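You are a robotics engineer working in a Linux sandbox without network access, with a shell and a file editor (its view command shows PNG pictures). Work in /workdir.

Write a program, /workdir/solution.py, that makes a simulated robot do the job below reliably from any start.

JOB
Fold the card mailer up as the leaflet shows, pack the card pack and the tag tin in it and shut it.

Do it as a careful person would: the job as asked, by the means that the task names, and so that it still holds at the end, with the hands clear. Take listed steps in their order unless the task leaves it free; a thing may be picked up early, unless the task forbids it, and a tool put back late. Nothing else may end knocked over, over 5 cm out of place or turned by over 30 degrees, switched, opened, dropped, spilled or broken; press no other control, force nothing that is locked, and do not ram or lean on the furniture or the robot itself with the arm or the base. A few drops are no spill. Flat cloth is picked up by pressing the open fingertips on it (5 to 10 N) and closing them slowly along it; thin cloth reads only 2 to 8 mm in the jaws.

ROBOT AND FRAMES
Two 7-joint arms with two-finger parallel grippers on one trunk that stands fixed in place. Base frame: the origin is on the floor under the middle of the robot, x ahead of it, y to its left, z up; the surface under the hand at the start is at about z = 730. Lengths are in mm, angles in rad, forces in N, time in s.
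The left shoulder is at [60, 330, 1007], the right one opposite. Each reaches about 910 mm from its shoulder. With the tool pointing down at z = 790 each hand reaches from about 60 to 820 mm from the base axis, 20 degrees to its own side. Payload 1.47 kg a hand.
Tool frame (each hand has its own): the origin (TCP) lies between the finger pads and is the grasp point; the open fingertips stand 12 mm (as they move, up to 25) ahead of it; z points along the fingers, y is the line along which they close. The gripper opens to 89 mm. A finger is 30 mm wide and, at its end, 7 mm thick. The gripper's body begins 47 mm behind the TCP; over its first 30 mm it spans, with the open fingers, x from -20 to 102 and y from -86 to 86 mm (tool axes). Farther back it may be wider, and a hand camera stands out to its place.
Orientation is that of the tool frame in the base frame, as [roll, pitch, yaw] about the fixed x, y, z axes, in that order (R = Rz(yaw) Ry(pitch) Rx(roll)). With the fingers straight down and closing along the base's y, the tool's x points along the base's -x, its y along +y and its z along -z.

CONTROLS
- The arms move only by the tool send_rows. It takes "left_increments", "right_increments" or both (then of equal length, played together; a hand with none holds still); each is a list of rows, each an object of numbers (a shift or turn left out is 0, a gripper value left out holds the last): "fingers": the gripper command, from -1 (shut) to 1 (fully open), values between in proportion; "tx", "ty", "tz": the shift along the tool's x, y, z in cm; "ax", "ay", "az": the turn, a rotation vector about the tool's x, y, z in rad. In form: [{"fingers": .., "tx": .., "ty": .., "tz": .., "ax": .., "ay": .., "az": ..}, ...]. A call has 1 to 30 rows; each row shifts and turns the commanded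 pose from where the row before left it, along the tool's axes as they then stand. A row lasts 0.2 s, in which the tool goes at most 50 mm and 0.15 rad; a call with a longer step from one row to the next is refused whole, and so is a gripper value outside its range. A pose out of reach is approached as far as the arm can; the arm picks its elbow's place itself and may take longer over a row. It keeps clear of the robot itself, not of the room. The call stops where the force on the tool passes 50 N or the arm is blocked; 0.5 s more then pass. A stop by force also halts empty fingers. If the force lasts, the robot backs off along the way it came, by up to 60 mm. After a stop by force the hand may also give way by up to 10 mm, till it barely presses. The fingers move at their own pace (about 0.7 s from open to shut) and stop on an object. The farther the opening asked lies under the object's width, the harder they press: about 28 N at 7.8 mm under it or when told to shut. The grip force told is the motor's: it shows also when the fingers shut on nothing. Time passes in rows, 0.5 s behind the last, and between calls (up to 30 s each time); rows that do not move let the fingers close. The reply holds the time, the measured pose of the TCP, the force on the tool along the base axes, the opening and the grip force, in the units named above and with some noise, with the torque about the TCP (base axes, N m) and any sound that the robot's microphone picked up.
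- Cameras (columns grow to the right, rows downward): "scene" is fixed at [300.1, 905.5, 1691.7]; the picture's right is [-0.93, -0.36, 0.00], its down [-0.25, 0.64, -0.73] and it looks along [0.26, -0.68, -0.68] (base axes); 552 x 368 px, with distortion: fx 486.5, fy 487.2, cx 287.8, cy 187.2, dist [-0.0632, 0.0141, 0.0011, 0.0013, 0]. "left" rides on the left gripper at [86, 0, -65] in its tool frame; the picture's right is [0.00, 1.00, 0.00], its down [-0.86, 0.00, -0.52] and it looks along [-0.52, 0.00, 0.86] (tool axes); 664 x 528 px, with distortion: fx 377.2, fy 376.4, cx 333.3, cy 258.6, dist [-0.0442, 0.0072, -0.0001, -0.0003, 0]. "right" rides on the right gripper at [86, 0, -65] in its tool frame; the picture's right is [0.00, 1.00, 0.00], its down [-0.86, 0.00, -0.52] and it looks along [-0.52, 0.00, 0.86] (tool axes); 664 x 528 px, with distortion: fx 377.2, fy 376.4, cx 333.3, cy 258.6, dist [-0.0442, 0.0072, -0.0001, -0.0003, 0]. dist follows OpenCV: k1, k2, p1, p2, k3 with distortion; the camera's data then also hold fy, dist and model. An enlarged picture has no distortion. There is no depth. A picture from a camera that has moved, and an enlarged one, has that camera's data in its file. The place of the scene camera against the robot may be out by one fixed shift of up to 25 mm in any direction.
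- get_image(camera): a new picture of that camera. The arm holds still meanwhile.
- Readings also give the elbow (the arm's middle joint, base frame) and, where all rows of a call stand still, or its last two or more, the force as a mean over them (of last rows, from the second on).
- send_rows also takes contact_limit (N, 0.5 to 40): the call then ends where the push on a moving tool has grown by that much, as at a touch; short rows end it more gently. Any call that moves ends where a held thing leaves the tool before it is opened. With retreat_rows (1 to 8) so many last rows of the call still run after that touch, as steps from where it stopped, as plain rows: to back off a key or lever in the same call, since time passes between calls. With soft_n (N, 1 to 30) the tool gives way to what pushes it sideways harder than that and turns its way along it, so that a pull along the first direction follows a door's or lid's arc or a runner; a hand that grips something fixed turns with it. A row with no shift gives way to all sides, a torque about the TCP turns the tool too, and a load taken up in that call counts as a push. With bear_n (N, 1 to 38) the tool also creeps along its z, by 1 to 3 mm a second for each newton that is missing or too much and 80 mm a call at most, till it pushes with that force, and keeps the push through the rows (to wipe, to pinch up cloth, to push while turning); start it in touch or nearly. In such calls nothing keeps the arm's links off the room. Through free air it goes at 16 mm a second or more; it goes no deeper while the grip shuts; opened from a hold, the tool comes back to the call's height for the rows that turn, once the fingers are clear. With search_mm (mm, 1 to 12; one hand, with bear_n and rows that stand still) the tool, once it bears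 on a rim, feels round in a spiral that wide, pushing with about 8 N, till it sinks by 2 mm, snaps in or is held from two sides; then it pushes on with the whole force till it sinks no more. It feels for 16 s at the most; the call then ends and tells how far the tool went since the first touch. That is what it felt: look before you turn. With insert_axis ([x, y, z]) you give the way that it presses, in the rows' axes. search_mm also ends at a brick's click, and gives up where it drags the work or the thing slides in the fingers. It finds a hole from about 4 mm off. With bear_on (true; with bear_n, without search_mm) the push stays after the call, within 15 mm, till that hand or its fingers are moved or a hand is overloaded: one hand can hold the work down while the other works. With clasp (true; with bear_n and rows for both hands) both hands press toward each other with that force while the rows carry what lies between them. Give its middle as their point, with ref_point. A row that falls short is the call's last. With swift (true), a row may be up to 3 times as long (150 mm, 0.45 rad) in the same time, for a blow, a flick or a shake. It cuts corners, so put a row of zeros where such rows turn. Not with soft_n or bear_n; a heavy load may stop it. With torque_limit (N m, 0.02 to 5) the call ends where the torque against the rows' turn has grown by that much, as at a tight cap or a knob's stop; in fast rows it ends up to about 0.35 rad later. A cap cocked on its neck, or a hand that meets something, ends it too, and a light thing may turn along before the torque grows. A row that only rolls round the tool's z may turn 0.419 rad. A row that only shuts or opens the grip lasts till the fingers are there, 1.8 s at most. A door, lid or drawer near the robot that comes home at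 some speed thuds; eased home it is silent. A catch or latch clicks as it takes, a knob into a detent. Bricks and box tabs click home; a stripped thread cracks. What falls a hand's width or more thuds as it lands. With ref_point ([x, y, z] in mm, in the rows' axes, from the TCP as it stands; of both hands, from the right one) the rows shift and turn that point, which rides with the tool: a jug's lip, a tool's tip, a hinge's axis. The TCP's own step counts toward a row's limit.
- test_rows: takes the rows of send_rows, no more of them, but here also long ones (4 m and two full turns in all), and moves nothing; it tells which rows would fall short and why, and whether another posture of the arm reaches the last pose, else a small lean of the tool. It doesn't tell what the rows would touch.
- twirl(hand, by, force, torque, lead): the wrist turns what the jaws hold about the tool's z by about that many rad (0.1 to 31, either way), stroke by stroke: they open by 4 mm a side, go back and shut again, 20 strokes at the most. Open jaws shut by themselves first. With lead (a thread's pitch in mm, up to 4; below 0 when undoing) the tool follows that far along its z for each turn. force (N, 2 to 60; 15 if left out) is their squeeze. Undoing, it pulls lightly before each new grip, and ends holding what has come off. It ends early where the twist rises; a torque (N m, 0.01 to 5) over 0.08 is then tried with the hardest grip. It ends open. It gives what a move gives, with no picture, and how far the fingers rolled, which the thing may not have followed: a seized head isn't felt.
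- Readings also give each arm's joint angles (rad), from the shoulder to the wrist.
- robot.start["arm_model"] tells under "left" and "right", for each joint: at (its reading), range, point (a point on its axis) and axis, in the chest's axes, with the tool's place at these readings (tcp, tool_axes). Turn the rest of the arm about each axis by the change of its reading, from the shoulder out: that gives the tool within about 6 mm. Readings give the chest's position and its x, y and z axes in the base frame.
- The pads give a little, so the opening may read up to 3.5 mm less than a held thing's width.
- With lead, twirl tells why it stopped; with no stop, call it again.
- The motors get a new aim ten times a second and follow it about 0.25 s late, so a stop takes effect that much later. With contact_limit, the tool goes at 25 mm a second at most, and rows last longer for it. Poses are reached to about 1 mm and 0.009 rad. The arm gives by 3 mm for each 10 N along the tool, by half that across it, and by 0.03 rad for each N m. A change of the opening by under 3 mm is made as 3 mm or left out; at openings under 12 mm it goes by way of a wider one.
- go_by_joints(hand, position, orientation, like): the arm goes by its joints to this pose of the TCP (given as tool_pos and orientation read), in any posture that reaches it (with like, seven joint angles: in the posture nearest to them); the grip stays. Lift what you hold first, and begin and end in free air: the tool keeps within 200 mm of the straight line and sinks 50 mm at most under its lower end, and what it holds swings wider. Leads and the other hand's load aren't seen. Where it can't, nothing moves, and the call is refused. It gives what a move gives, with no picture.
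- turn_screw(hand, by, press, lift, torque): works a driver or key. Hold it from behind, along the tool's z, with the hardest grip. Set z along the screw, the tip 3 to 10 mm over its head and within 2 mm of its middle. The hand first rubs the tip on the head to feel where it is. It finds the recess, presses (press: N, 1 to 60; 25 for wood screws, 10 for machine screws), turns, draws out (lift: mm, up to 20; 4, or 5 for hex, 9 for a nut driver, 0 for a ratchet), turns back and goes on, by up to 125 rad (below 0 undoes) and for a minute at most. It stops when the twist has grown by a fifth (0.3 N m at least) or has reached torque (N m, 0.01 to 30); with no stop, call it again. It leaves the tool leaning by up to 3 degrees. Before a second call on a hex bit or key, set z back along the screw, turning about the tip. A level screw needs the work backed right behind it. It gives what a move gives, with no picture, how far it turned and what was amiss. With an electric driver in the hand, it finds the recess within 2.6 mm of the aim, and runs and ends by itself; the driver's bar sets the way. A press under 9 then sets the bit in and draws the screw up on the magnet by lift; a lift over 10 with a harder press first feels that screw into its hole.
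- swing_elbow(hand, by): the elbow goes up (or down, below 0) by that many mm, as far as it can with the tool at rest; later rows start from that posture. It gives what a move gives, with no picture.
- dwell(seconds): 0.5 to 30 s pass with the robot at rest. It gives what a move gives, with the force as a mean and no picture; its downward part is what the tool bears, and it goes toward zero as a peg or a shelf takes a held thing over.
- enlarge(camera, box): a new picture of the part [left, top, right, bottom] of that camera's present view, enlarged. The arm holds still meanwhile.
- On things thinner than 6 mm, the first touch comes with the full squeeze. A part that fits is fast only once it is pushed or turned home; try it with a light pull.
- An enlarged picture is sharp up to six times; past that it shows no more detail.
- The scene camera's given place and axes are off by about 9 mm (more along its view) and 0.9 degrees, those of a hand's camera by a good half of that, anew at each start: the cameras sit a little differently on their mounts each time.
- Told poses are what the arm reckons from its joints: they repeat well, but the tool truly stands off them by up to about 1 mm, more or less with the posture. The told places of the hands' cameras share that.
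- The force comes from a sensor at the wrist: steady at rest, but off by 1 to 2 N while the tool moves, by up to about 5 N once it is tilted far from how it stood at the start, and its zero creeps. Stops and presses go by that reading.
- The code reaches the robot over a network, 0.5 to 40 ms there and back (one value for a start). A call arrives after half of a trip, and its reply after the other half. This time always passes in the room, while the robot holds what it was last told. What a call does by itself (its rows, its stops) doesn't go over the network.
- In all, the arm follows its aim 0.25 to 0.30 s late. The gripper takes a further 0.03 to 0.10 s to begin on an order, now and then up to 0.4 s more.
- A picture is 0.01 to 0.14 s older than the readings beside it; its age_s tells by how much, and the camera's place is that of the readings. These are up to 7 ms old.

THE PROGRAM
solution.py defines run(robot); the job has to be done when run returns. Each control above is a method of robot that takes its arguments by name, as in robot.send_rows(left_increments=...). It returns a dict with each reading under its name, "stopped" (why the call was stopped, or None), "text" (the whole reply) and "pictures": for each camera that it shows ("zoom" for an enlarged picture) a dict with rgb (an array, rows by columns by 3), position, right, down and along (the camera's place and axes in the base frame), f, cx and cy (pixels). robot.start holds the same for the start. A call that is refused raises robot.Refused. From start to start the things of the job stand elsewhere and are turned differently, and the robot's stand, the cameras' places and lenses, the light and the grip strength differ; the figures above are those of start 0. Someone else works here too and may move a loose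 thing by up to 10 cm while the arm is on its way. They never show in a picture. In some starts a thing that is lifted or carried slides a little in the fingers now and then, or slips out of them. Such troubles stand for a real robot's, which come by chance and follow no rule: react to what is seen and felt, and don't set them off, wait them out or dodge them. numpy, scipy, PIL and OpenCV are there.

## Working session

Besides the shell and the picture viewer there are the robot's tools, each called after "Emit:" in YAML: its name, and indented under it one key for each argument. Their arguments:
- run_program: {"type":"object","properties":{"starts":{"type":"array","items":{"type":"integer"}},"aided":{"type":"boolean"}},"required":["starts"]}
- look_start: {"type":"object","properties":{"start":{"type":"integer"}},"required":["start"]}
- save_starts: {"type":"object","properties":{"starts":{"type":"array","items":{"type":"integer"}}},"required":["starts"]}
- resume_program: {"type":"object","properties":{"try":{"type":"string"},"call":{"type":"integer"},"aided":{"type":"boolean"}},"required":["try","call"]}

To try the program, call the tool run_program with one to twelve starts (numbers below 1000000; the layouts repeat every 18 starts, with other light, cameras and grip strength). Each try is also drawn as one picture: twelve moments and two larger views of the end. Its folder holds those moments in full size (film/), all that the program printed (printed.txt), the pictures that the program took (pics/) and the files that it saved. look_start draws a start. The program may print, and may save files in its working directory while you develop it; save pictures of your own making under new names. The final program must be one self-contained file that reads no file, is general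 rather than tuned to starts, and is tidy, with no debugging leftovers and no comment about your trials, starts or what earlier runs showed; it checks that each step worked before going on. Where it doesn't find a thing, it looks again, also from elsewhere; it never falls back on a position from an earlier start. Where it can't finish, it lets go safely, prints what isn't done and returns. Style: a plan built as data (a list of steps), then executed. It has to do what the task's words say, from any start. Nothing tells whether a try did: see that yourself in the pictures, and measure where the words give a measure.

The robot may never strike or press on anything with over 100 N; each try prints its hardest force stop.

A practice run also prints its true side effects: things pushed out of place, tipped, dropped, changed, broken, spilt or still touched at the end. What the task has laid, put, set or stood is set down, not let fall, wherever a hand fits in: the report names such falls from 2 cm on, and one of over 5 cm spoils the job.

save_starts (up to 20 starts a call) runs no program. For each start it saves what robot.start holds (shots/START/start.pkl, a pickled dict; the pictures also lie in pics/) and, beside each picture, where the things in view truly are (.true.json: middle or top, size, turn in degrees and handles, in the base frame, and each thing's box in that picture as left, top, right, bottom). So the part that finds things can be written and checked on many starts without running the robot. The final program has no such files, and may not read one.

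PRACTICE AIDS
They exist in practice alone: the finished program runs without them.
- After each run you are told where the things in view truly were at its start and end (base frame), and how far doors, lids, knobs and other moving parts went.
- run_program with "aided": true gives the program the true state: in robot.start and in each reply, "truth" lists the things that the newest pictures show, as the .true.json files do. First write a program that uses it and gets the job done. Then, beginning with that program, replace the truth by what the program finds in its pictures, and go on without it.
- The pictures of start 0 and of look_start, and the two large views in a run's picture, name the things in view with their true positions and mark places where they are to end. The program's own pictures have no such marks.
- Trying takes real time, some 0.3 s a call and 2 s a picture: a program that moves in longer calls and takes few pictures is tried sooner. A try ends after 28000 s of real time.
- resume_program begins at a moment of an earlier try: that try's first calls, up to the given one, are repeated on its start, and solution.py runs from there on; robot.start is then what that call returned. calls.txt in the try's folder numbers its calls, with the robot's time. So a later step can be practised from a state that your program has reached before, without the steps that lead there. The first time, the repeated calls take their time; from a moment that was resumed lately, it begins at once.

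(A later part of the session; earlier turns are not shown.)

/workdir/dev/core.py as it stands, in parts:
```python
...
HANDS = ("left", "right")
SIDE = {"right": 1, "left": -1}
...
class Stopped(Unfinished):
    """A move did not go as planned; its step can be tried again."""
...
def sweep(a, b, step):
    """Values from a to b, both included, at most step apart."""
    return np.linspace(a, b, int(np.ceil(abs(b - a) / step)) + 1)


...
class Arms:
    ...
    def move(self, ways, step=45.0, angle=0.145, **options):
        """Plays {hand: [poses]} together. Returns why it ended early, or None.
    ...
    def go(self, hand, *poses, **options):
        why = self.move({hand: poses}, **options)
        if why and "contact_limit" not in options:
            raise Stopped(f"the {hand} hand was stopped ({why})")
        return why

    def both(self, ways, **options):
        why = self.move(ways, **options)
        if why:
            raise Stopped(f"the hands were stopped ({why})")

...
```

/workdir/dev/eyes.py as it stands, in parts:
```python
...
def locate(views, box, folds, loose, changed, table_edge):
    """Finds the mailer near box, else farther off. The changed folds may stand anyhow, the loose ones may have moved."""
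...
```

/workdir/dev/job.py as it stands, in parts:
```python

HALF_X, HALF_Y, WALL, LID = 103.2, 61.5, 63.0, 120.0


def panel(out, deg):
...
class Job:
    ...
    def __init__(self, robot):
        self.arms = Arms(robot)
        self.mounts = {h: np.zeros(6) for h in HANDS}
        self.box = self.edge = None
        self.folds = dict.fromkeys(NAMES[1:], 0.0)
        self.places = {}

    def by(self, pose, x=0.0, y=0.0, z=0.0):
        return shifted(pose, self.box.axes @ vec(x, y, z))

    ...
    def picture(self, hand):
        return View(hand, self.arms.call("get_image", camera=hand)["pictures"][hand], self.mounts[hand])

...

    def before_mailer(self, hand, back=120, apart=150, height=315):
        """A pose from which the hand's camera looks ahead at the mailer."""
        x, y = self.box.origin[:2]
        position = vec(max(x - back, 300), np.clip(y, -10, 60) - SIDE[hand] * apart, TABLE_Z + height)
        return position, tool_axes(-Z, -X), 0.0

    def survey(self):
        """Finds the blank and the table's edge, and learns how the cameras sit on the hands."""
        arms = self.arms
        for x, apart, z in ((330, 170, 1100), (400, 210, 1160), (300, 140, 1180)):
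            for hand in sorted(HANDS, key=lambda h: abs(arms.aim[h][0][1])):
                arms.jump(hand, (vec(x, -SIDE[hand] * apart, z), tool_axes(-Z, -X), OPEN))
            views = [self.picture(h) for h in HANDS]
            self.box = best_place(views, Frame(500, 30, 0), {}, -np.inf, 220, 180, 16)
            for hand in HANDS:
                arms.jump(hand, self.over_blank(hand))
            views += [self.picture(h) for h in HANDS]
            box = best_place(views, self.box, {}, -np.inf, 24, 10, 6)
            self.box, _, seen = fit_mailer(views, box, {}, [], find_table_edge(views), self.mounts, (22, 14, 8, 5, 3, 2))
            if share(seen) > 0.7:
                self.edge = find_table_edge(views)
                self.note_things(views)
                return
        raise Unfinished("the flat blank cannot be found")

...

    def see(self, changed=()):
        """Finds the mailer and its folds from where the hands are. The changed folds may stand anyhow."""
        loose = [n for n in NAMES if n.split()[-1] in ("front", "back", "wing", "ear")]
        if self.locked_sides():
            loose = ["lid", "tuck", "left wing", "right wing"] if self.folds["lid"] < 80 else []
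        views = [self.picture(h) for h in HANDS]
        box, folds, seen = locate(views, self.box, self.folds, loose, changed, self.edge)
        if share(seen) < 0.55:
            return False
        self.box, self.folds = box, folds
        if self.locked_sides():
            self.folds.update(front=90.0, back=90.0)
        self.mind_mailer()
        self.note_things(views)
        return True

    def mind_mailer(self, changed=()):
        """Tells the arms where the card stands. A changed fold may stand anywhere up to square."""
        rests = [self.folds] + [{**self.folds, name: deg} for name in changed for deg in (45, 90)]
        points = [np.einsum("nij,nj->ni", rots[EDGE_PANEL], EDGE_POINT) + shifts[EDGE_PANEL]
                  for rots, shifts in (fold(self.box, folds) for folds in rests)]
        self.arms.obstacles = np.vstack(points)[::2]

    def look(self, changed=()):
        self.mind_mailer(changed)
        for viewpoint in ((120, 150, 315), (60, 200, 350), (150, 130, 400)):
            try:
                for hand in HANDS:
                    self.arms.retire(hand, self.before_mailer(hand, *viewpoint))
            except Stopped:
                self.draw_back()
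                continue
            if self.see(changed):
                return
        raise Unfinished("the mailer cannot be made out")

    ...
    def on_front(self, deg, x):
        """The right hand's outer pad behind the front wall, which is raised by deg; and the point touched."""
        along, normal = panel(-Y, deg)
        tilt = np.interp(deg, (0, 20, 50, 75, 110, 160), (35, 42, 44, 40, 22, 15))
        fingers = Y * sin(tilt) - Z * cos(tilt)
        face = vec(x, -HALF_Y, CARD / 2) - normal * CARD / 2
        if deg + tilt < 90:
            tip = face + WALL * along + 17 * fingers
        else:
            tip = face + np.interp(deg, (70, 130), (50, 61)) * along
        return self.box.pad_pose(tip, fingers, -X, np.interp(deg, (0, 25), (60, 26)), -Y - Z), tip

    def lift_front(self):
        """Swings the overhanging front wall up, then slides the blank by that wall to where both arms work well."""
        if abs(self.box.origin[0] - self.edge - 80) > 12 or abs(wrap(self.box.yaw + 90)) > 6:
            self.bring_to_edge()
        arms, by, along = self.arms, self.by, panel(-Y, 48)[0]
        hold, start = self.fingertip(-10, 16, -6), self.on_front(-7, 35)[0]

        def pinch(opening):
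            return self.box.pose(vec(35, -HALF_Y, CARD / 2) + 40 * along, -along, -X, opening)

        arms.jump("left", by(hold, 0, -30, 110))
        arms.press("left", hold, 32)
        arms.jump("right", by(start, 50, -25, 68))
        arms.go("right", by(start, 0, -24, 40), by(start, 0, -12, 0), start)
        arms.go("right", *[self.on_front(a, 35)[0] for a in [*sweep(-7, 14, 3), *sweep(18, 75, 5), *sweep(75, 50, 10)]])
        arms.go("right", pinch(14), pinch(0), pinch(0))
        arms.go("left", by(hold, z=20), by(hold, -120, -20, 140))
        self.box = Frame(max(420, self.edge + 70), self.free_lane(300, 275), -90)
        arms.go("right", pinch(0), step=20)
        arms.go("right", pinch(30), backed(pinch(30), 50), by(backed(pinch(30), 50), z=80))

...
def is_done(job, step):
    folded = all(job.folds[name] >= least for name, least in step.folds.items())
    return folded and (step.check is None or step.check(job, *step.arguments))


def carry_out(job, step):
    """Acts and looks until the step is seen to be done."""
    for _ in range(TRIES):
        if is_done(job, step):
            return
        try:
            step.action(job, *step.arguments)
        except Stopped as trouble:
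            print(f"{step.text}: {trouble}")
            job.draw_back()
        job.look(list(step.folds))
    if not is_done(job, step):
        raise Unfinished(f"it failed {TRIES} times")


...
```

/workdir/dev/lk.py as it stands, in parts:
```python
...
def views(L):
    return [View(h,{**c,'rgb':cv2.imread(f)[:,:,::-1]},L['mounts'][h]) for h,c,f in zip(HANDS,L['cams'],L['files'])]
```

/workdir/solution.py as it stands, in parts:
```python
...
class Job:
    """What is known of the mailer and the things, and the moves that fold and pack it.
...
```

```bash
cd /workdir; python3 - <<'E'
import re
def sub(f,a,b):
    s=open(f).read(); assert s.count(a)==1,(a,s.count(a)); open(f,'w').write(s.replace(a,b))
j='dev/job.py'
sub(j,"np.interp(deg, (0, 20, 50, 75, 110, 160), (35, 42, 44, 40, 22, 15))","np.interp(deg, (-7, 0, 20, 50, 75, 110, 160), (28, 34, 42, 44, 40, 22, 15))")
sub(j,'''        arms.go("right", by(start, 0, -24, 40), by(start, 0, -12, 0), start)
        arms.go("right", *[self.on_front(a, 35)[0] for a in [*sweep(-7, 14, 3), *sweep(18, 75, 5), *sweep(75, 50, 10)]])
''','''        arms.go("right", by(start, 0, -24, 42))
        arms.go_near("right", by(start, 0, -5, 4), start, self.on_front(-3, 35)[0])
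        arms.go("right", *[self.on_front(a, 35)[0] for a in [*sweep(0, 14, 3), *sweep(18, 75, 5), *sweep(75, 50, 10)]])
''')
sub('dev/core.py','''    def both(self, ways''','''    def go_near(self, hand, *poses):
        """Goes to each pose in turn, or as near to it as the robot's own body allows."""
        for pose in poses:
            why = self.move({hand: [pose]})
            if why not in (None, "out of reach"):
                raise Stopped(f"the {hand} hand was stopped ({why})")

    def both(self, ways''')
sub(j,'''    def before_mailer(self, hand, back=120, apart=150, height=315):''','''    def before_mailer(self, hand, back, apart, height):''')
sub(j,"np.clip(y, -10, 60) - SIDE[hand] * apart","np.clip(y, -60, 150) - SIDE[hand] * apart")
sub(j,'''    def see(self, changed=()):
        """Finds the mailer and its folds from where the hands are. The changed folds may stand anyhow."""''','''    def see(self, changed=(), earlier=()):
        """Finds the mailer and its folds from where the hands are and in earlier views. The changed folds may stand anyhow."""''')
sub(j,'''        views = [self.picture(h) for h in HANDS]
        box, folds, seen = locate(views, self.box''','''        views = self.views = [*earlier, *(self.picture(h) for h in HANDS)]
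        box, folds, seen = locate(views, self.box''')
sub(j,'''    def look(self, changed=()):
        self.mind_mailer(changed)
        for viewpoint in ((120, 150, 315), (60, 200, 350), (150, 130, 400)):
''','''    def look(self, changed=(), again=False):
        """Looks at the mailer. To look again is to add a view from elsewhere to the last one."""
        self.mind_mailer(changed)
        earlier = self.views if again else []
        for viewpoint in VIEWPOINTS[1:] + VIEWPOINTS[:1] if again else VIEWPOINTS:
''')
sub(j,'''            if self.see(changed):
                return
''','''            if self.see(changed, earlier):
                return
            earlier = []
''')
sub(j,'''        self.places = {}
''','''        self.places, self.views = {}, []
''')
sub(j,'''HALF_X, HALF_Y, WALL, LID = 103.2, 61.5, 63.0, 120.0
''','''HALF_X, HALF_Y, WALL, LID = 103.2, 61.5, 63.0, 120.0
VIEWPOINTS = ((120, 150, 315), (60, 200, 350), (150, 130, 400))     # hands before, beside and over the mailer
''')
sub(j,'''        job.look(list(step.folds))
''','''        job.look(list(step.folds))
        if not is_done(job, step):
            job.look(list(step.folds), again=True)
''')
E
grep -n "before_mailer" dev/*.py; sed -i 's/for h,c in zip(HANDS,L\[.cams.\]):/for h,c in zip(HANDS*2,L["cams"]):/; s/zip(HANDS,L\[.cams.\],L\[.files.\])/zip(HANDS*2,L["cams"],L["files"])/' dev/lk.py; dev/mk
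```

```text
dev/job.py:57:    def before_mailer(self, hand, back, apart, height):
dev/job.py:118:                    self.arms.retire(hand, self.before_mailer(hand, *viewpoint))
```

```bash
cd /workdir; cat >> solution.py <<'E'
_look0 = Job.look
def _look(self, changed=(), again=False):
    _look0(self, changed, again)
    if changed and not again: _look0(self, changed, True)
Job.look = _look
E
python3 -m py_compile solution.py
```

```text
(no output)
```

Emit:
run_program:
  starts: [115,121,6]
  aided: true

```text
start 115: the program ran to its end; ended at 947 s after 554 calls; force stops 0; side effects: none; picture: runs/046_start115/film.png
truly, at the start (base frame, mm): card mailer middle [446.0, 112.0, 731.0], turned -118.0 degrees; card pack middle [486.0, 425.0, 739.0], turned -139.0 degrees; card mailer inside top [449.0, 110.0, 733.0], turned -118.0 degrees; tag tin middle [549.0, -181.0, 739.0], turned -90.0 degrees; card mailer right back ear middle [466.0, -44.0, 731.0], turned to 0.0 degrees (shut 90.0, open 0.0); card mailer right outer wall middle [382.0, -7.0, 731.0], turned to 0.0 degrees (shut 90.0, open 0.0); card mailer right wall top middle [365.0, -38.0, 731.0], turned to 0.0 degrees (shut 90.0, open 0.0); card mailer right lid wing middle [554.0, -78.0, 731.0], turned to 0.0 degrees (shut 90.0, open 0.0); card mailer right inner wall middle [349.0, -68.0, 731.0], turned to 0.0 degrees (shut 90.0, open 0.0); card mailer back wall middle [528.0, 67.0, 731.0], turned to -0.0 degrees (shut 90.0, open 0.0); card mailer lid middle [608.0, 24.0, 731.0], turned to -0.0 degrees (shut 90.0, open 0.0); card mailer right front ear middle [305.0, 43.0, 731.0], turned to -0.0 degrees (shut 90.0, open 0.0); card mailer left front ear middle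 [426.0, 267.0, 731.0], turned to -0.0 degrees (shut 90.0, open 0.0); card mailer tuck flap middle [685.0, -18.0, 731.0], turned to -0.0 degrees (shut 90.0, open 0.0); card mailer front wall middle [364.0, 156.0, 731.0], turned to 0.0 degrees (shut 90.0, open 0.0); card mailer left inner wall middle [543.0, 291.0, 731.0], turned to 0.0 degrees (shut 90.0, open 0.0)
truly, at the end (base frame, mm): card mailer left wall top middle [422.0, 196.0, 795.0], turned to 84.0 degrees (shut 90.0, open 0.0); card mailer right wall top middle [438.0, -4.0, 795.0], turned to 82.8 degrees (shut 90.0, open 0.0); card mailer left lid wing middle [424.0, 188.0, 769.0], turned to 89.1 degrees (shut 90.0, open 0.0); card mailer left outer wall middle [422.0, 199.0, 763.0], turned to 89.6 degrees (shut 90.0, open 0.0); card mailer left inner wall middle [423.0, 192.0, 764.0], turned to 95.3 degrees (shut 90.0, open 0.0); card mailer right lid wing middle [438.0, 4.0, 769.0], turned to 90.3 degrees (shut 90.0, open 0.0); card mailer right outer wall middle [438.0, -7.0, 763.0], turned to 89.6 degrees (shut 90.0, open 0.0); card mailer right inner wall middle [438.0, 0.0, 764.0], turned to 96.5 degrees (shut 90.0, open 0.0); card mailer lid middle [431.0, 96.0, 792.0], turned to 91.4 degrees (shut 90.0, open 0.0); card mailer front wall middle [369.0, 91.0, 763.0], turned to 89.4 degrees (shut 90.0, open 0.0); card mailer tuck flap middle [372.0, 91.0, 762.0], turned to 88.1 degrees (shut 90.0, open 0.0); card mailer back wall middle [491.0, 101.0, 763.0], turned to 90.8 degrees (shut 90.0, open 0.0)
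truly, parts that move: card mailer right back ear turns from 90 (shut) to 0 (open) degrees: 0 at the start, -78 to 172 on the way, 89.6 at the end; card mailer right outer wall turns from 90 (shut) to 0 (open) degrees: 0 at the start, 0 to 90.3 on the way, 89.6 at the end; card mailer right wall top turns from 90 (shut) to 0 (open) degrees: 0 at the start, -0.7 to 99 on the way, 82.8 at the end; card mailer right lid wing turns from 90 (shut) to 0 (open) degrees: 0 at the start, -12.3 to 172 on the way, 90.3 at the end; card mailer right inner wall turns from 90 (shut) to 0 (open) degrees: 0 at the start, 0 to 109.2 on the way, 96.5 at the end; card mailer back wall turns from 90 (shut) to 0 (open) degrees: -0 at the start, -0.8 to 162.8 on the way, 90.8 at the end; card mailer lid turns from 90 (shut) to 0 (open) degrees: -0 at the start, -1.6 to 91.5 on the way, 91.4 at the end; card mailer right front ear turns from 90 (shut) to 0 (open) degrees: -0 at the start, -38.3 to 172 on the way, 89.5 at the end
The mailer is folded, packed and shut.

start 121: the program ran to its end; ended at 956 s after 573 calls; force stops 0; side effects: none; picture: runs/046_start121/film.png
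truly, at the start (base frame, mm): card mailer middle [449.0, 48.0, 731.0], turned -62.0 degrees; card pack middle [517.0, 356.0, 739.0], turned -13.0 degrees; card mailer inside top [453.0, 50.0, 733.0], turned -62.0 degrees; tag tin middle [513.0, -232.0, 739.0], turned -79.0 degrees; card mailer right front ear middle [429.0, -107.0, 731.0], turned to -0.0 degrees (shut 90.0, open 0.0); card mailer right wall top middle [530.0, -101.0, 731.0], turned to 0.0 degrees (shut 90.0, open 0.0); card mailer right outer wall middle [513.0, -71.0, 731.0], turned to 0.0 degrees (shut 90.0, open 0.0); card mailer right inner wall middle [546.0, -132.0, 731.0], turned to 0.0 degrees (shut 90.0, open 0.0); card mailer left inner wall middle [353.0, 229.0, 731.0], turned to 0.0 degrees (shut 90.0, open 0.0); card mailer left wall top middle [369.0, 198.0, 731.0], turned to 0.0 degrees (shut 90.0, open 0.0); card mailer front wall middle [368.0, 5.0, 731.0], turned to 0.0 degrees (shut 90.0, open 0.0); card mailer left outer wall middle [386.0, 168.0, 731.0], turned to 0.0 degrees (shut 90.0, open 0.0); card mailer left back ear middle [470.0, 204.0, 731.0], turned to 0.0 degrees (shut 90.0, open 0.0); card mailer right back ear middle [590.0, -21.0, 731.0], turned to 0.0 degrees (shut 90.0, open 0.0); card mailer left front ear middle [309.0, 118.0, 731.0], turned to -0.0 degrees (shut 90.0, open 0.0); card mailer left lid wing middle [559.0, 238.0, 731.0], turned to 0.0 degrees (shut 90.0, open 0.0)
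truly, at the end (base frame, mm): card mailer left wall top middle [419.0, 147.0, 795.0], turned to 81.9 degrees (shut 90.0, open 0.0); card mailer right wall top middle [435.0, -52.0, 795.0], turned to 82.0 degrees (shut 90.0, open 0.0); card mailer left lid wing middle [419.0, 140.0, 769.0], turned to 89.1 degrees (shut 90.0, open 0.0); card mailer left outer wall middle [418.0, 151.0, 763.0], turned to 89.6 degrees (shut 90.0, open 0.0); card mailer right lid wing middle [435.0, -45.0, 769.0], turned to 89.1 degrees (shut 90.0, open 0.0); card mailer left inner wall middle [419.0, 144.0, 764.0], turned to 97.4 degrees (shut 90.0, open 0.0); card mailer right outer wall middle [435.0, -56.0, 763.0], turned to 89.6 degrees (shut 90.0, open 0.0); card mailer right inner wall middle [435.0, -49.0, 764.0], turned to 97.3 degrees (shut 90.0, open 0.0); card mailer lid middle [427.0, 48.0, 792.0], turned to 91.0 degrees (shut 90.0, open 0.0); card mailer front wall middle [365.0, 42.0, 763.0], turned to 89.2 degrees (shut 90.0, open 0.0); card mailer tuck flap middle [368.0, 43.0, 762.0], turned to 88.6 degrees (shut 90.0, open 0.0); card mailer back wall middle [487.0, 53.0, 763.0], turned to 91.2 degrees (shut 90.0, open 0.0)
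truly, parts that move: card mailer right front ear turns from 90 (shut) to 0 (open) degrees: -0 at the start, -26.6 to 171.9 on the way, 89.5 at the end; card mailer right wall top turns from 90 (shut) to 0 (open) degrees: 0 at the start, -0.7 to 99.1 on the way, 82 at the end; card mailer right outer wall turns from 90 (shut) to 0 (open) degrees: 0 at the start, 0 to 90.4 on the way, 89.6 at the end; card mailer right inner wall turns from 90 (shut) to 0 (open) degrees: 0 at the start, -0.1 to 109.9 on the way, 97.3 at the end; card mailer left inner wall turns from 90 (shut) to 0 (open) degrees: 0 at the start, 0 to 109.6 on the way, 97.4 at the end; card mailer left wall top turns from 90 (shut) to 0 (open) degrees: 0 at the start, -0.8 to 99 on the way, 81.9 at the end; card mailer front wall turns from 90 (shut) to 0 (open) degrees: 0 at the start, -4.8 to 148.2 on the way, 89.2 at the end; card mailer left outer wall turns from 90 (shut) to 0 (open) degrees: 0 at the start, -1.6 to 90.4 on the way, 89.6 at the end
pack the tag tin: the tag tin slipped from the fingers
The mailer is folded, packed and shut.

start 6: the program ran to its end; ended at 916 s after 549 calls; force stops 0; side effects: none; picture: runs/046_start6/film.png
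truly, at the start (base frame, mm): card mailer middle [398.0, 33.0, 731.0], turned -108.0 degrees; card pack middle [469.0, 413.0, 739.0], turned 10.0 degrees; card mailer inside top [402.0, 32.0, 733.0], turned -108.0 degrees; tag tin middle [519.0, -233.0, 739.0], turned -112.0 degrees; card mailer right outer wall middle [356.0, -95.0, 731.0], turned to 0.0 degrees (shut 90.0, open 0.0); card mailer right wall top middle [345.0, -128.0, 731.0], turned to 0.0 degrees (shut 90.0, open 0.0); card mailer right back ear middle [445.0, -117.0, 731.0], turned to 0.0 degrees (shut 90.0, open 0.0); card mailer right inner wall middle [334.0, -161.0, 731.0], turned to 0.0 degrees (shut 90.0, open 0.0); card mailer left front ear middle [351.0, 183.0, 731.0], turned to -0.0 degrees (shut 90.0, open 0.0); card mailer left inner wall middle [462.0, 227.0, 731.0], turned to 0.0 degrees (shut 90.0, open 0.0); card mailer left wall top middle [451.0, 194.0, 731.0], turned to 0.0 degrees (shut 90.0, open 0.0); card mailer right front ear middle [271.0, -59.0, 731.0], turned to -0.0 degrees (shut 90.0, open 0.0); card mailer left outer wall middle [440.0, 161.0, 731.0], turned to 0.0 degrees (shut 90.0, open 0.0); card mailer back wall middle [486.0, 4.0, 731.0], turned to -0.0 degrees (shut 90.0, open 0.0); card mailer right lid wing middle [538.0, -135.0, 731.0], turned to 0.0 degrees (shut 90.0, open 0.0); card mailer front wall middle [310.0, 62.0, 731.0], turned to 0.0 degrees (shut 90.0, open 0.0)
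truly, at the end (base frame, mm): card mailer right wall top middle [442.0, -56.0, 795.0], turned to 82.5 degrees (shut 90.0, open 0.0); card mailer left wall top middle [438.0, 145.0, 795.0], turned to 82.1 degrees (shut 90.0, open 0.0); card mailer right lid wing middle [442.0, -48.0, 769.0], turned to 89.1 degrees (shut 90.0, open 0.0); card mailer left lid wing middle [439.0, 135.0, 769.0], turned to 93.9 degrees (shut 90.0, open 0.0); card mailer right outer wall middle [442.0, -59.0, 763.0], turned to 89.6 degrees (shut 90.0, open 0.0); card mailer left outer wall middle [438.0, 148.0, 763.0], turned to 89.6 degrees (shut 90.0, open 0.0); card mailer right inner wall middle [441.0, -52.0, 764.0], turned to 96.8 degrees (shut 90.0, open 0.0); card mailer left inner wall middle [438.0, 141.0, 764.0], turned to 97.2 degrees (shut 90.0, open 0.0); card mailer lid middle [440.0, 44.0, 792.0], turned to 91.0 degrees (shut 90.0, open 0.0); card mailer front wall middle [378.0, 43.0, 763.0], turned to 89.2 degrees (shut 90.0, open 0.0); card mailer tuck flap middle [381.0, 43.0, 762.0], turned to 88.6 degrees (shut 90.0, open 0.0); card mailer back wall middle [501.0, 45.0, 763.0], turned to 91.2 degrees (shut 90.0, open 0.0)
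truly, parts that move: card mailer right outer wall turns from 90 (shut) to 0 (open) degrees: 0 at the start, 0 to 90.3 on the way, 89.6 at the end; card mailer right wall top turns from 90 (shut) to 0 (open) degrees: 0 at the start, -0.8 to 98.6 on the way, 82.5 at the end; card mailer right back ear turns from 90 (shut) to 0 (open) degrees: 0 at the start, -77.9 to 172 on the way, 89.6 at the end; card mailer right inner wall turns from 90 (shut) to 0 (open) degrees: 0 at the start, -0.1 to 106.1 on the way, 96.8 at the end; card mailer left front ear turns from 90 (shut) to 0 (open) degrees: -0 at the start, -25.8 to 172 on the way, 89.5 at the end; card mailer left inner wall turns from 90 (shut) to 0 (open) degrees: 0 at the start, 0 to 109.3 on the way, 97.2 at the end; card mailer left wall top turns from 90 (shut) to 0 (open) degrees: 0 at the start, -0.8 to 98.8 on the way, 82.1 at the end; card mailer right front ear turns from 90 (shut) to 0 (open) degrees: -0 at the start, -25.8 to 172 on the way, 89.5 at the end
The mailer is folded, packed and shut.
```

```bash
cd /workdir; for r in 046_start{115,121,6}; do echo $r; grep LOOK runs/$r/log.txt | cut -d' ' -f2- | sed -E 's/ +/ /g' | paste -d'|' - - | cut -c1-170; grep -E "SHORT|J[0-9]!" runs/$r/log.txt | awk '{print $2}' | sort | uniq -c | tr '\n' ' '; echo; done; grep -E "lift_front|go_near" runs/046_start121/log.txt | cut -c1-130 | tail -12
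```

```text
046_start115
18 420,120,-107 d=-1,1,0 s1.00 |26 391,127,-95 d=-1,0,-1 s0.99 
34 382,121,-91 d=0,1,0 s1.00 |60 382,123,-90 d=-1,-1,-1 s0.93 bw=55/56
66 382,123,-90 d=-1,-1,-1 s0.91 bw=55/56|94 424,94,-90 d=0,-1,0 s0.98 fw=33/33
100 424,93,-90 d=-1,-1,0 s0.94 fw=33/33|137 423,93,-90 d=-1,-1,-1 s0.96 bw=96/95
143 423,93,-90 d=-1,-1,-1 s0.97 bw=96/95|178 428,93,-89 d=-1,-1,0 s0.98 fw=88/88
184 428,93,-89 d=-1,-1,0 s0.97 fw=87/88|209 428,93,-89 d=-1,-1,0 s0.97 rbe=91/92
215 428,93,-89 d=-1,-1,0 s0.96 rbe=91/92|236 428,93,-89 d=-1,-1,0 s0.98 rfe=90/89
242 428,93,-89 d=-1,-1,0 s0.94 rfe=90/89|265 427,93,-89 d=-1,0,0 s0.99 lbe=90/90
271 427,93,-89 d=-1,0,0 s0.96 lbe=90/90|294 427,93,-89 d=0,-1,0 s1.00 lfe=90/91
300 427,93,-89 d=0,-1,0 s0.96 lfe=90/91|346 429,95,-88 d=-1,-1,-1 s0.93 row=90/90
352 429,95,-88 d=-1,-1,-1 s0.88 row=90/90|396 430,94,-88 d=0,-1,0 s0.94 low=90/90
402 430,94,-88 d=0,-1,0 s0.95 low=90/90|420 430,94,-88 d=0,-1,0 s0.95 
437 430,94,-88 d=0,-1,0 s0.96 |460 432,95,-87 d=-1,-1,-1 s0.93 tf=50/49
466 432,95,-87 d=-1,-1,-1 s0.96 tf=49/49|486 434,97,-87 d=-1,-1,0 s0.90 rlw=89/90
492 434,97,-87 d=-1,-1,0 s0.90 rlw=92/90|512 434,97,-86 d=-1,-1,-1 s0.82 llw=85/87
518 434,97,-86 d=-1,-1,-1 s0.83 llw=86/87|548 431,95,-85 d=-1,-1,0 s0.93 l=96/91 tf=83/88 llw=84/89 rlw=84/90
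554 431,95,-85 d=-1,-1,0 s0.94 l=96/91 tf=83/88 llw=80/89 rlw=80/90|
      1 fold_ear:1027       1 fold_ear:1028       1 fold_ear:1030       2 fold_ear:1031       4 look:811 
046_start121
18 389,60,-74 s0.99 |26 338,72,-85 s1.00 
34 334,74,-89 s1.00 |61 332,77,-88 d=-1,0,-1 s0.83 bw=55/55 lfe=17/1
67 332,77,-88 d=-1,0,-1 s0.88 bw=55/55 lfe=19/1|95 425,45,-89 d=0,0,-1 s0.96 fw=32/33
101 425,45,-89 d=0,0,-1 s0.93 fw=32/33|138 424,45,-89 d=0,0,-1 s0.95 bw=96/96
144 424,44,-89 d=-1,0,-1 s0.95 bw=96/96|178 430,45,-88 s0.96 fw=84/85
184 430,45,-88 s0.97 fw=85/85|209 430,45,-88 s0.97 rbe=89/88
215 430,44,-88 d=-1,0,0 s0.96 rbe=90/88|237 430,45,-88 s0.95 rfe=90/88
243 430,44,-88 d=-1,1,0 s0.95 rfe=86/88|267 429,45,-88 s0.95 lbe=88/88
273 429,44,-88 d=-1,0,0 s0.95 lbe=88/88|294 429,44,-88 d=-1,0,0 s0.95 lfe=90/89
300 429,44,-88 d=-1,0,0 s0.95 lfe=90/89|345 428,47,-88 s0.95 row=90/90
351 428,47,-88 s0.94 row=90/90|394 429,46,-88 d=-1,0,0 s1.00 low=90/90
400 429,46,-87 d=-1,0,-1 s0.97 low=90/90|418 429,46,-88 s0.99 
432 429,47,-88 d=1,0,0 s0.99 |438 429,46,-87 d=0,0,-1 s0.98 
456 429,46,-88 s0.99 |479 431,48,-87 d=0,-1,0 s0.98 tf=51/49
485 430,48,-87 s0.98 tf=49/49|505 432,49,-87 d=0,-1,0 s1.00 rlw=86/88
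511 431,49,-87 s0.99 rlw=88/88|530 431,49,-86 d=-1,-1,-1 s0.99 llw=88/88
536 430,49,-86 d=-1,0,-1 s1.00 llw=89/88|567 427,47,-85 d=-1,0,0 s0.99 l=96/91 tf=83/89 llw=80/89 rlw=88/89
573 427,47,-85 d=-1,0,0 s0.98 l=96/91 tf=83/89 llw=80/89 rlw=88/89|
      1 fold_ear:1030       2 fold_ear:1031       1 lift_front:925       4 look:811 
046_start6
18 349,75,-96 d=1,0,-1 s1.00 |26 336,79,-92 d=1,0,-1 s0.99 
52 335,82,-92 d=1,-1,0 s0.93 bw=55/55 rfe=18/0|58 335,82,-92 d=1,-1,0 s0.90 bw=55/55 rfe=16/0
86 428,46,-90 d=1,-1,0 s0.94 fw=33/34|92 428,46,-90 d=1,-1,0 s0.92 fw=33/34
128 426,46,-90 d=1,0,-1 s0.95 bw=96/95 lbe=-44/-38|134 426,46,-90 d=1,0,-1 s0.98 bw=96/95
168 433,46,-89 d=0,-1,0 s0.97 fw=85/86|174 433,47,-89 d=1,-1,0 s0.98 fw=85/86
200 434,47,-89 d=1,-2,0 t1 s0.93 rbe=93/95|206 434,47,-89 d=1,-2,0 t1 s0.91 rbe=94/95
228 433,46,-89 d=0,-1,0 s0.95 rfe=90/88|234 433,46,-89 d=0,-1,0 s0.95 rfe=90/88
258 433,47,-89 d=2,-1,0 s0.97 lbe=88/88|264 433,46,-89 d=1,-1,0 s0.96 lbe=88/88
287 432,46,-89 d=1,0,0 s0.99 lfe=90/88|293 432,46,-89 d=1,0,0 s0.98 lfe=90/88
338 433,48,-89 d=1,-1,0 s0.95 row=90/90|344 433,48,-89 d=1,-1,0 s0.95 row=90/90
388 434,47,-88 d=1,-1,-1 s0.95 low=90/90|394 434,47,-88 d=1,-1,-1 s0.93 low=90/90
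412 434,47,-88 d=1,-2,-1 s0.95 |429 435,47,-88 d=1,-2,-1 s0.92 
452 437,49,-88 d=1,-2,-1 s0.96 tf=50/49|458 437,49,-88 d=1,-2,-1 s0.96 tf=49/49
478 438,51,-88 d=2,-2,-1 s0.78 rlw=86/88|484 438,51,-89 d=2,-2,0 s0.80 rlw=87/88
505 442,46,-89 d=1,-2,0 s0.85 llw=92/94|511 442,46,-89 d=1,-2,0 s0.88 llw=93/94
543 441,45,-89 d=1,-1,0 s0.96 l=96/91 tf=83/89 llw=92/94 rlw=88/89|549 441,46,-89 d=2,-1,0 s0.82 l=96/91 tf=83/89 llw=92/94 rlw=88/89
      5 look:811 
77 lift_front:925 sr d=-0,0,-1 l-2,-3,32    
78 lift_front:925 gr d=-0,0,-1 l-1,-3,32 rJ4!   
79 lift_front:925 gr d=-0,0,-1 l-1,-3,32    
80 lift_front:926 sr d=-0,0,-1 l-1,-3,32    
81 lift_front:927 sr d=-0,0,-1 l-2,-3,32    
82 lift_front:927 sr d=-0,0,-1 l-2,-3,32    
83 lift_front:927 sr d=-0,0,-1 l-2,-3,32    
84 lift_front:928 sr d=-0,0,-1 fw=50 l-2,-3,32    
85 lift_front:929 sr d=-0,0,-1 fw=48 l-1,-3,32 r1,-3,2  rw3.0  
86 lift_front:930 sl d=-1,1,-1 bw=53   rw3.0  
87 lift_front:932 sr d=-1,1,0   rw3.0  
88 lift_front:933 sr d=-1,5,0 fw=33     
```

```bash
cd /workdir; grep -hE "SHORT|J[0-9]!" runs/046_start*/log.txt | sed -E 's/ +/ /g' | cut -c1-120; sed -n '811p;1027,1031p' runs/046_start115/solution.py | cut -c1-170; dev/lg 046_start121 419 458
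```

```text
200 fold_ear:1030 sr d=-1,-1,0 rbe=92 l1,-4,36 rJ5! lw89.6 
201 fold_ear:1031 sl d=-1,-1,0 rJ5! stopped in row 2 (left hand): the held thing left the tool; the comman 
202 fold_ear:1031 sl d=-1,-1,0 rJ5! 
203 look:811 sl d=-1,-1,0 rJ5! 
204 look:811 sl d=-1,-1,0 rJ5! 
205 look:811 gl d=-1,-1,0 rJ5! 
206 look:811 sr d=-1,-1,0 rJ5! 
281 fold_ear:1027 gl d=-1,-0,-0 r1,-4,35 lJ4! rw89.2 
282 fold_ear:1028 sl d=-1,-0,-0 r1,-4,36 lJ4! rw89.2 
78 lift_front:925 gr d=-0,0,-1 l-1,-3,32 rJ4! 
199 fold_ear:1030 sr d=-0,0,-0 rbe=88 l2,-4,35 rJ5! lw89.9 
200 fold_ear:1031 sl d=-0,0,-0 rJ5! stopped in row 3 (left hand): the held thing left the tool; the comman 
201 fold_ear:1031 sl d=-0,0,-0 rJ5! 
202 look:811 sl d=-0,0,-0 rJ5! 
203 look:811 sl d=-0,0,-0 rJ5! 
204 look:811 gl d=-0,0,-0 rJ5! 
342 look:811 sr d=-3,-0,-0 rJ5! 
335 look:811 sr d=-1,-0,-0 rJ5! 
382 look:811 sl d=2,-0,-0 lJ5! 
479 look:811 sl d=2,-2,-1 lJ7! 
506 look:811 sl d=1,-2,-0 lJ7! 
544 look:811 sl d=1,-1,-0 lJ7! 
                    self.arms.retire(hand, self.before_mailer(hand, *viewpoint))
            arms.jump(hand, by(start, s * 15, -15, 85))
            arms.go(hand, by(start, 0, -8, 0))
        arms.go(hand, *[self.on_ear(s, t, a) for a in sweep(-55, 172, 14)], self.on_ear(s, t, 172, 5))
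        arms.go(hand, *[self.on_ear(s, t, a) for a in sweep(172, 70, 17)], by(last, s * 35, -t * 5, 75), by(last, s * 65, -45, 110))
        self.rise(OTHER[hand])
424 pick_up:1200 sr rw52.2 tin=[513,-230,739]t0 
425 pack:1229 sr rw52.2 tin=[440,-232,756]t0 
426 pack:1230 sr tin=[442,-233,739]t0 stopped in row 15 (right hand): the held thing left the tool; the comm 
431 <genexpr>:786 gl 
432 <genexpr>:786 gr 
LOOK 432 429,47,-88 d=1,0,0 s0.99 
437 <genexpr>:786 gl d=1,0,0 
438 <genexpr>:786 gr d=1,0,0 
LOOK 438 429,46,-87 d=0,0,-1 s0.98 
444 pick_up:1200 sr d=0,0,-1 rw51.4 
445 pack:1229 sr d=0,0,-1 rw51.4 tin=[441,-233,757]t0 
446 pack:1230 sr d=0,0,-1 rw51.4 tin=[412,-145,757]t0 
447 pack:1232 sr d=0,0,-1 rw51.4 tin=[426,5,825]t0 
448 pack:1233 sr d=0,0,-1 rw51.4 tin=[426,6,742]t0 stopped in row 18 (right hand): the force on the tool changed by as mu 
455 <genexpr>:786 gl d=0,0,-1 
456 <genexpr>:786 gr d=0,0,-1 
LOOK 456 429,46,-88 s0.99 
```

View /workdir/runs/046_start121/film.png

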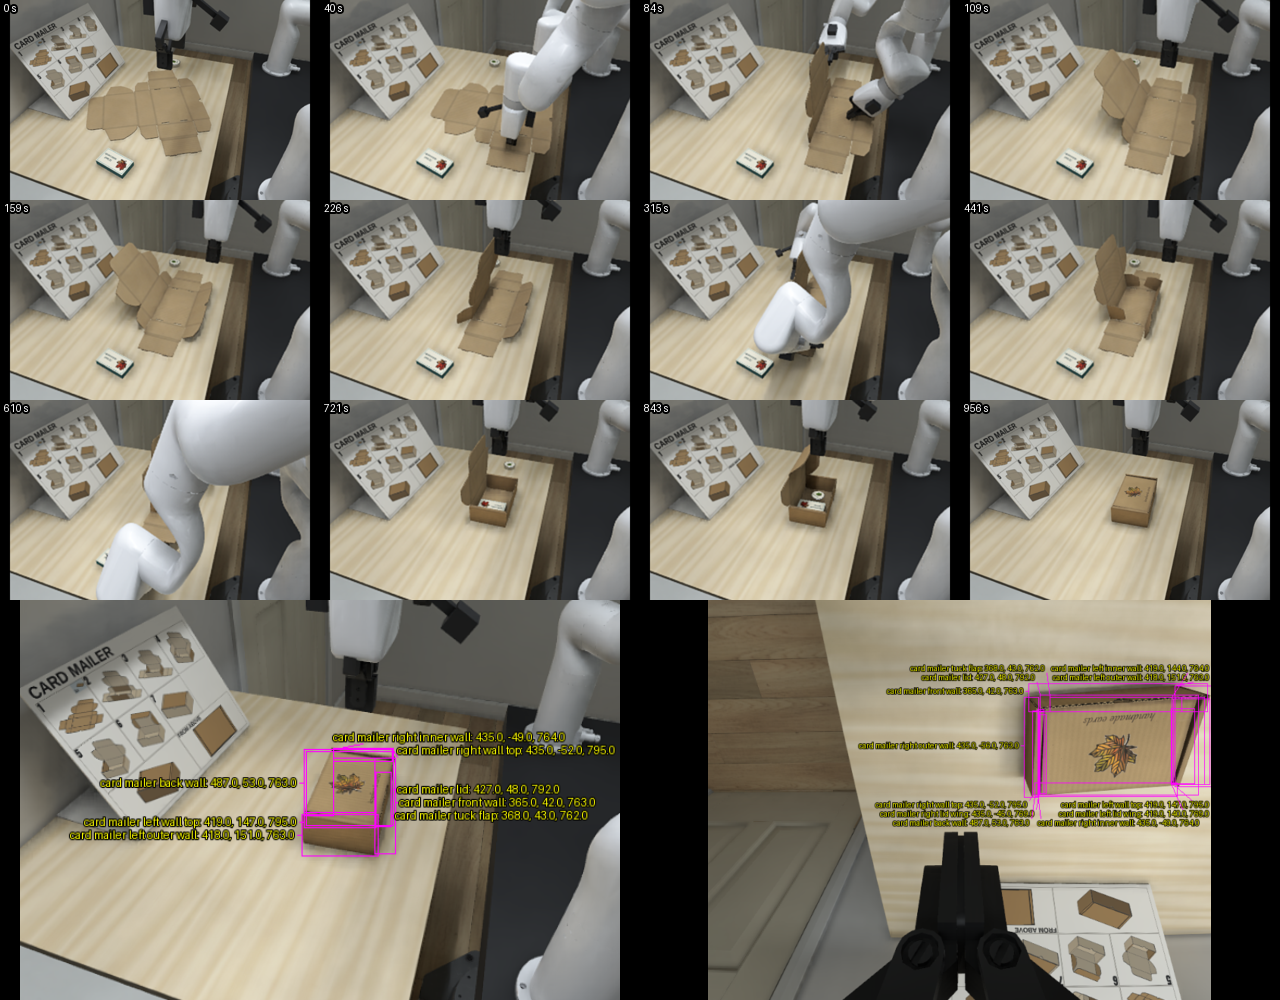

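```bash
cd /workdir; dev/mk final; mkdir -p dev/old/v047; cp dev/core.py dev/eyes.py dev/job.py solution.py dev/old/v047/; grep -c "" solution.py; grep -nE "truth|pickle|open\(" solution.py
```

```text
1384
```

Emit:
run_program:
  starts: [9001,9002,9004,9006,9007,9008,9010,9013,9021,9023,9030,9034]

```text
start 9001: the program ran to its end; ended at 812 s after 482 calls; force stops 0; side effects: none; picture: runs/047_start9001/film.png
truly, at the start (base frame, mm): card mailer middle [551.0, -29.0, 731.0], turned -117.0 degrees; card pack middle [575.0, 329.0, 739.0], turned -158.0 degrees; card mailer inside top [554.0, -30.0, 733.0], turned -117.0 degrees; tag tin middle [618.0, -317.0, 739.0], turned -65.0 degrees; card mailer right back ear middle [576.0, -184.0, 731.0], turned to 0.0 degrees (shut 90.0, open 0.0); card mailer right inner wall middle [459.0, -211.0, 731.0], turned to 0.0 degrees (shut 90.0, open 0.0); card mailer right wall top middle [475.0, -180.0, 731.0], turned to 0.0 degrees (shut 90.0, open 0.0); card mailer right lid wing middle [665.0, -215.0, 731.0], turned to 0.0 degrees (shut 90.0, open 0.0); card mailer right outer wall middle [490.0, -149.0, 731.0], turned to 0.0 degrees (shut 90.0, open 0.0); card mailer right front ear middle [412.0, -101.0, 731.0], turned to -0.0 degrees (shut 90.0, open 0.0); card mailer back wall middle [634.0, -70.0, 731.0], turned to -0.0 degrees (shut 90.0, open 0.0); card mailer left front ear middle [526.0, 126.0, 731.0], turned to -0.0 degrees (shut 90.0, open 0.0); card mailer lid middle [716.0, -111.0, 731.0], turned to 0.0 degrees (shut 90.0, open 0.0); card mailer front wall middle [468.0, 13.0, 731.0], turned to 0.0 degrees (shut 90.0, open 0.0); card mailer left outer wall middle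 [611.0, 92.0, 731.0], turned to 0.0 degrees (shut 90.0, open 0.0); card mailer tuck flap middle [794.0, -151.0, 731.0], turned to -0.0 degrees (shut 90.0, open 0.0)
truly, at the end (base frame, mm): card mailer left wall top middle [485.0, 126.0, 795.0], turned to 82.4 degrees (shut 90.0, open 0.0); card mailer right wall top middle [492.0, -74.0, 795.0], turned to 81.9 degrees (shut 90.0, open 0.0); card mailer left front ear middle [450.0, 125.0, 762.0], turned to 89.5 degrees (shut 90.0, open 0.0); card mailer right front ear middle [458.0, -75.0, 762.0], turned to 89.5 degrees (shut 90.0, open 0.0); card mailer left lid wing middle [485.0, 118.0, 769.0], turned to 89.1 degrees (shut 90.0, open 0.0); card mailer right lid wing middle [492.0, -66.0, 769.0], turned to 89.1 degrees (shut 90.0, open 0.0); card mailer left outer wall middle [484.0, 129.0, 763.0], turned to 89.6 degrees (shut 90.0, open 0.0); card mailer left inner wall middle [485.0, 122.0, 764.0], turned to 96.9 degrees (shut 90.0, open 0.0); card mailer right inner wall middle [492.0, -70.0, 764.0], turned to 97.4 degrees (shut 90.0, open 0.0); card mailer right outer wall middle [492.0, -78.0, 763.0], turned to 89.6 degrees (shut 90.0, open 0.0); card mailer lid middle [489.0, 26.0, 792.0], turned to 91.0 degrees (shut 90.0, open 0.0); card mailer front wall middle [426.0, 24.0, 763.0], turned to 89.2 degrees (shut 90.0, open 0.0); card mailer tuck flap middle [430.0, 24.0, 762.0], turned to 88.6 degrees (shut 90.0, open 0.0); card mailer back wall middle [549.0, 28.0, 763.0], turned to 91.2 degrees (shut 90.0, open 0.0)
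truly, parts that move: card mailer right back ear turns from 90 (shut) to 0 (open) degrees: 0 at the start, -77.9 to 171.8 on the way, 89.6 at the end; card mailer right inner wall turns from 90 (shut) to 0 (open) degrees: 0 at the start, -0.1 to 109.3 on the way, 97.4 at the end; card mailer right wall top turns from 90 (shut) to 0 (open) degrees: 0 at the start, -0.7 to 99.3 on the way, 81.9 at the end; card mailer right lid wing turns from 90 (shut) to 0 (open) degrees: 0 at the start, -12.5 to 170.3 on the way, 89.1 at the end; card mailer right outer wall turns from 90 (shut) to 0 (open) degrees: 0 at the start, 0 to 90.4 on the way, 89.6 at the end; card mailer right front ear turns from 90 (shut) to 0 (open) degrees: -0 at the start, -28.1 to 172 on the way, 89.5 at the end; card mailer back wall turns from 90 (shut) to 0 (open) degrees: -0 at the start, -0.8 to 162.8 on the way, 91.2 at the end; card mailer left front ear turns from 90 (shut) to 0 (open) degrees: -0 at the start, -28.1 to 172 on the way, 89.5 at the end
The mailer is folded, packed and shut.

start 9002: the program ran to its end; ended at 792 s after 466 calls; force stops 0; side effects: none; picture: runs/047_start9002/film.png
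truly, at the start (base frame, mm): card mailer middle [453.0, 27.0, 731.0], turned -59.0 degrees; card pack middle [524.0, 372.0, 739.0], turned -141.0 degrees; card mailer inside top [456.0, 30.0, 733.0], turned -59.0 degrees; tag tin middle [546.0, -242.0, 739.0], turned -80.0 degrees; card mailer left back ear middle [467.0, 184.0, 731.0], turned to 0.0 degrees (shut 90.0, open 0.0); card mailer left lid wing middle [553.0, 221.0, 731.0], turned to 0.0 degrees (shut 90.0, open 0.0); card mailer left wall top middle [366.0, 174.0, 731.0], turned to 0.0 degrees (shut 90.0, open 0.0); card mailer left outer wall middle [384.0, 144.0, 731.0], turned to 0.0 degrees (shut 90.0, open 0.0); card mailer left inner wall middle [349.0, 203.0, 731.0], turned to 0.0 degrees (shut 90.0, open 0.0); card mailer back wall middle [533.0, 75.0, 731.0], turned to -0.0 degrees (shut 90.0, open 0.0); card mailer lid middle [611.0, 122.0, 731.0], turned to -0.0 degrees (shut 90.0, open 0.0); card mailer tuck flap middle [687.0, 166.0, 731.0], turned to -0.0 degrees (shut 90.0, open 0.0); card mailer right front ear middle [439.0, -129.0, 731.0], turned to -0.0 degrees (shut 90.0, open 0.0); card mailer left front ear middle [309.0, 90.0, 731.0], turned to -0.0 degrees (shut 90.0, open 0.0); card mailer right outer wall middle [522.0, -89.0, 731.0], turned to 0.0 degrees (shut 90.0, open 0.0); card mailer right wall top middle [539.0, -119.0, 731.0], turned to 0.0 degrees (shut 90.0, open 0.0)
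truly, at the end (base frame, mm): card mailer left wall top middle [420.0, 142.0, 795.0], turned to 82.5 degrees (shut 90.0, open 0.0); card mailer right wall top middle [439.0, -58.0, 795.0], turned to 82.4 degrees (shut 90.0, open 0.0); card mailer left front ear middle [386.0, 138.0, 762.0], turned to 89.5 degrees (shut 90.0, open 0.0); card mailer right front ear middle [405.0, -61.0, 762.0], turned to 89.5 degrees (shut 90.0, open 0.0); card mailer left lid wing middle [421.0, 134.0, 769.0], turned to 89.1 degrees (shut 90.0, open 0.0); card mailer left outer wall middle [420.0, 145.0, 763.0], turned to 89.6 degrees (shut 90.0, open 0.0); card mailer left inner wall middle [420.0, 138.0, 764.0], turned to 96.8 degrees (shut 90.0, open 0.0); card mailer right lid wing middle [439.0, -50.0, 769.0], turned to 89.1 degrees (shut 90.0, open 0.0); card mailer right inner wall middle [439.0, -54.0, 764.0], turned to 96.9 degrees (shut 90.0, open 0.0); card mailer right outer wall middle [440.0, -61.0, 763.0], turned to 89.6 degrees (shut 90.0, open 0.0); card mailer lid middle [430.0, 42.0, 792.0], turned to 91.0 degrees (shut 90.0, open 0.0); card mailer front wall middle [368.0, 36.0, 763.0], turned to 89.2 degrees (shut 90.0, open 0.0); card mailer tuck flap middle [371.0, 36.0, 762.0], turned to 88.6 degrees (shut 90.0, open 0.0); card mailer back wall middle [490.0, 48.0, 763.0], turned to 91.2 degrees (shut 90.0, open 0.0)
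truly, parts that move: card mailer left back ear turns from 90 (shut) to 0 (open) degrees: 0 at the start, -78.7 to 170.9 on the way, 89.6 at the end; card mailer left lid wing turns from 90 (shut) to 0 (open) degrees: 0 at the start, -12.4 to 167.9 on the way, 89.1 at the end; card mailer left wall top turns from 90 (shut) to 0 (open) degrees: 0 at the start, -0.9 to 99.5 on the way, 82.5 at the end; card mailer left outer wall turns from 90 (shut) to 0 (open) degrees: 0 at the start, -1.6 to 90.4 on the way, 89.6 at the end; card mailer left inner wall turns from 90 (shut) to 0 (open) degrees: 0 at the start, 0 to 109.8 on the way, 96.8 at the end; card mailer back wall turns from 90 (shut) to 0 (open) degrees: -0 at the start, -0.6 to 162.9 on the way, 91.2 at the end; card mailer lid turns from 90 (shut) to 0 (open) degrees: -0 at the start, -0.7 to 91 on the way, 91 at the end; card mailer tuck flap turns from 90 (shut) to 0 (open) degrees: -0 at the start, -0.5 to 118.8 on the way, 88.6 at the end
The mailer is folded, packed and shut.

start 9004: the program ran to its end; ended at 783 s after 468 calls; force stops 0; side effects: none; picture: runs/047_start9004/film.png
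truly, at the start (base frame, mm): card mailer middle [463.0, 52.0, 731.0], turned -93.0 degrees; card pack middle [545.0, 360.0, 739.0], turned -151.0 degrees; card mailer inside top [467.0, 52.0, 733.0], turned -93.0 degrees; tag tin middle [565.0, -277.0, 739.0], turned -70.0 degrees; card mailer left wall top middle [473.0, 222.0, 731.0], turned to 0.0 degrees (shut 90.0, open 0.0); card mailer left outer wall middle [471.0, 187.0, 731.0], turned to 0.0 degrees (shut 90.0, open 0.0); card mailer left inner wall middle [475.0, 256.0, 731.0], turned to 0.0 degrees (shut 90.0, open 0.0); card mailer right wall top middle [453.0, -117.0, 731.0], turned to 0.0 degrees (shut 90.0, open 0.0); card mailer right inner wall middle [451.0, -151.0, 731.0], turned to 0.0 degrees (shut 90.0, open 0.0); card mailer right outer wall middle [455.0, -82.0, 731.0], turned to 0.0 degrees (shut 90.0, open 0.0); card mailer left back ear middle [562.0, 174.0, 731.0], turned to 0.0 degrees (shut 90.0, open 0.0); card mailer right front ear middle [364.0, -70.0, 731.0], turned to -0.0 degrees (shut 90.0, open 0.0); card mailer left front ear middle [379.0, 185.0, 731.0], turned to -0.0 degrees (shut 90.0, open 0.0); card mailer right back ear middle [547.0, -80.0, 731.0], turned to 0.0 degrees (shut 90.0, open 0.0); card mailer left lid wing middle [655.0, 157.0, 731.0], turned to 0.0 degrees (shut 90.0, open 0.0); card mailer back wall middle [556.0, 47.0, 731.0], turned to -0.0 degrees (shut 90.0, open 0.0)
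truly, at the end (base frame, mm): card mailer left wall top middle [423.0, 126.0, 795.0], turned to 82.3 degrees (shut 90.0, open 0.0); card mailer right wall top middle [428.0, -74.0, 795.0], turned to 81.7 degrees (shut 90.0, open 0.0); card mailer left front ear middle [389.0, 125.0, 762.0], turned to 89.5 degrees (shut 90.0, open 0.0); card mailer right front ear middle [394.0, -75.0, 762.0], turned to 89.5 degrees (shut 90.0, open 0.0); card mailer left lid wing middle [424.0, 118.0, 769.0], turned to 89.1 degrees (shut 90.0, open 0.0); card mailer right lid wing middle [428.0, -67.0, 769.0], turned to 89.1 degrees (shut 90.0, open 0.0); card mailer left outer wall middle [423.0, 129.0, 763.0], turned to 89.6 degrees (shut 90.0, open 0.0); card mailer left inner wall middle [423.0, 122.0, 764.0], turned to 97.0 degrees (shut 90.0, open 0.0); card mailer right inner wall middle [428.0, -71.0, 764.0], turned to 97.6 degrees (shut 90.0, open 0.0); card mailer right outer wall middle [428.0, -78.0, 763.0], turned to 89.6 degrees (shut 90.0, open 0.0); card mailer lid middle [426.0, 26.0, 792.0], turned to 91.0 degrees (shut 90.0, open 0.0); card mailer front wall middle [364.0, 24.0, 763.0], turned to 89.2 degrees (shut 90.0, open 0.0); card mailer tuck flap middle [367.0, 24.0, 762.0], turned to 88.6 degrees (shut 90.0, open 0.0); card mailer back wall middle [487.0, 27.0, 763.0], turned to 91.2 degrees (shut 90.0, open 0.0)
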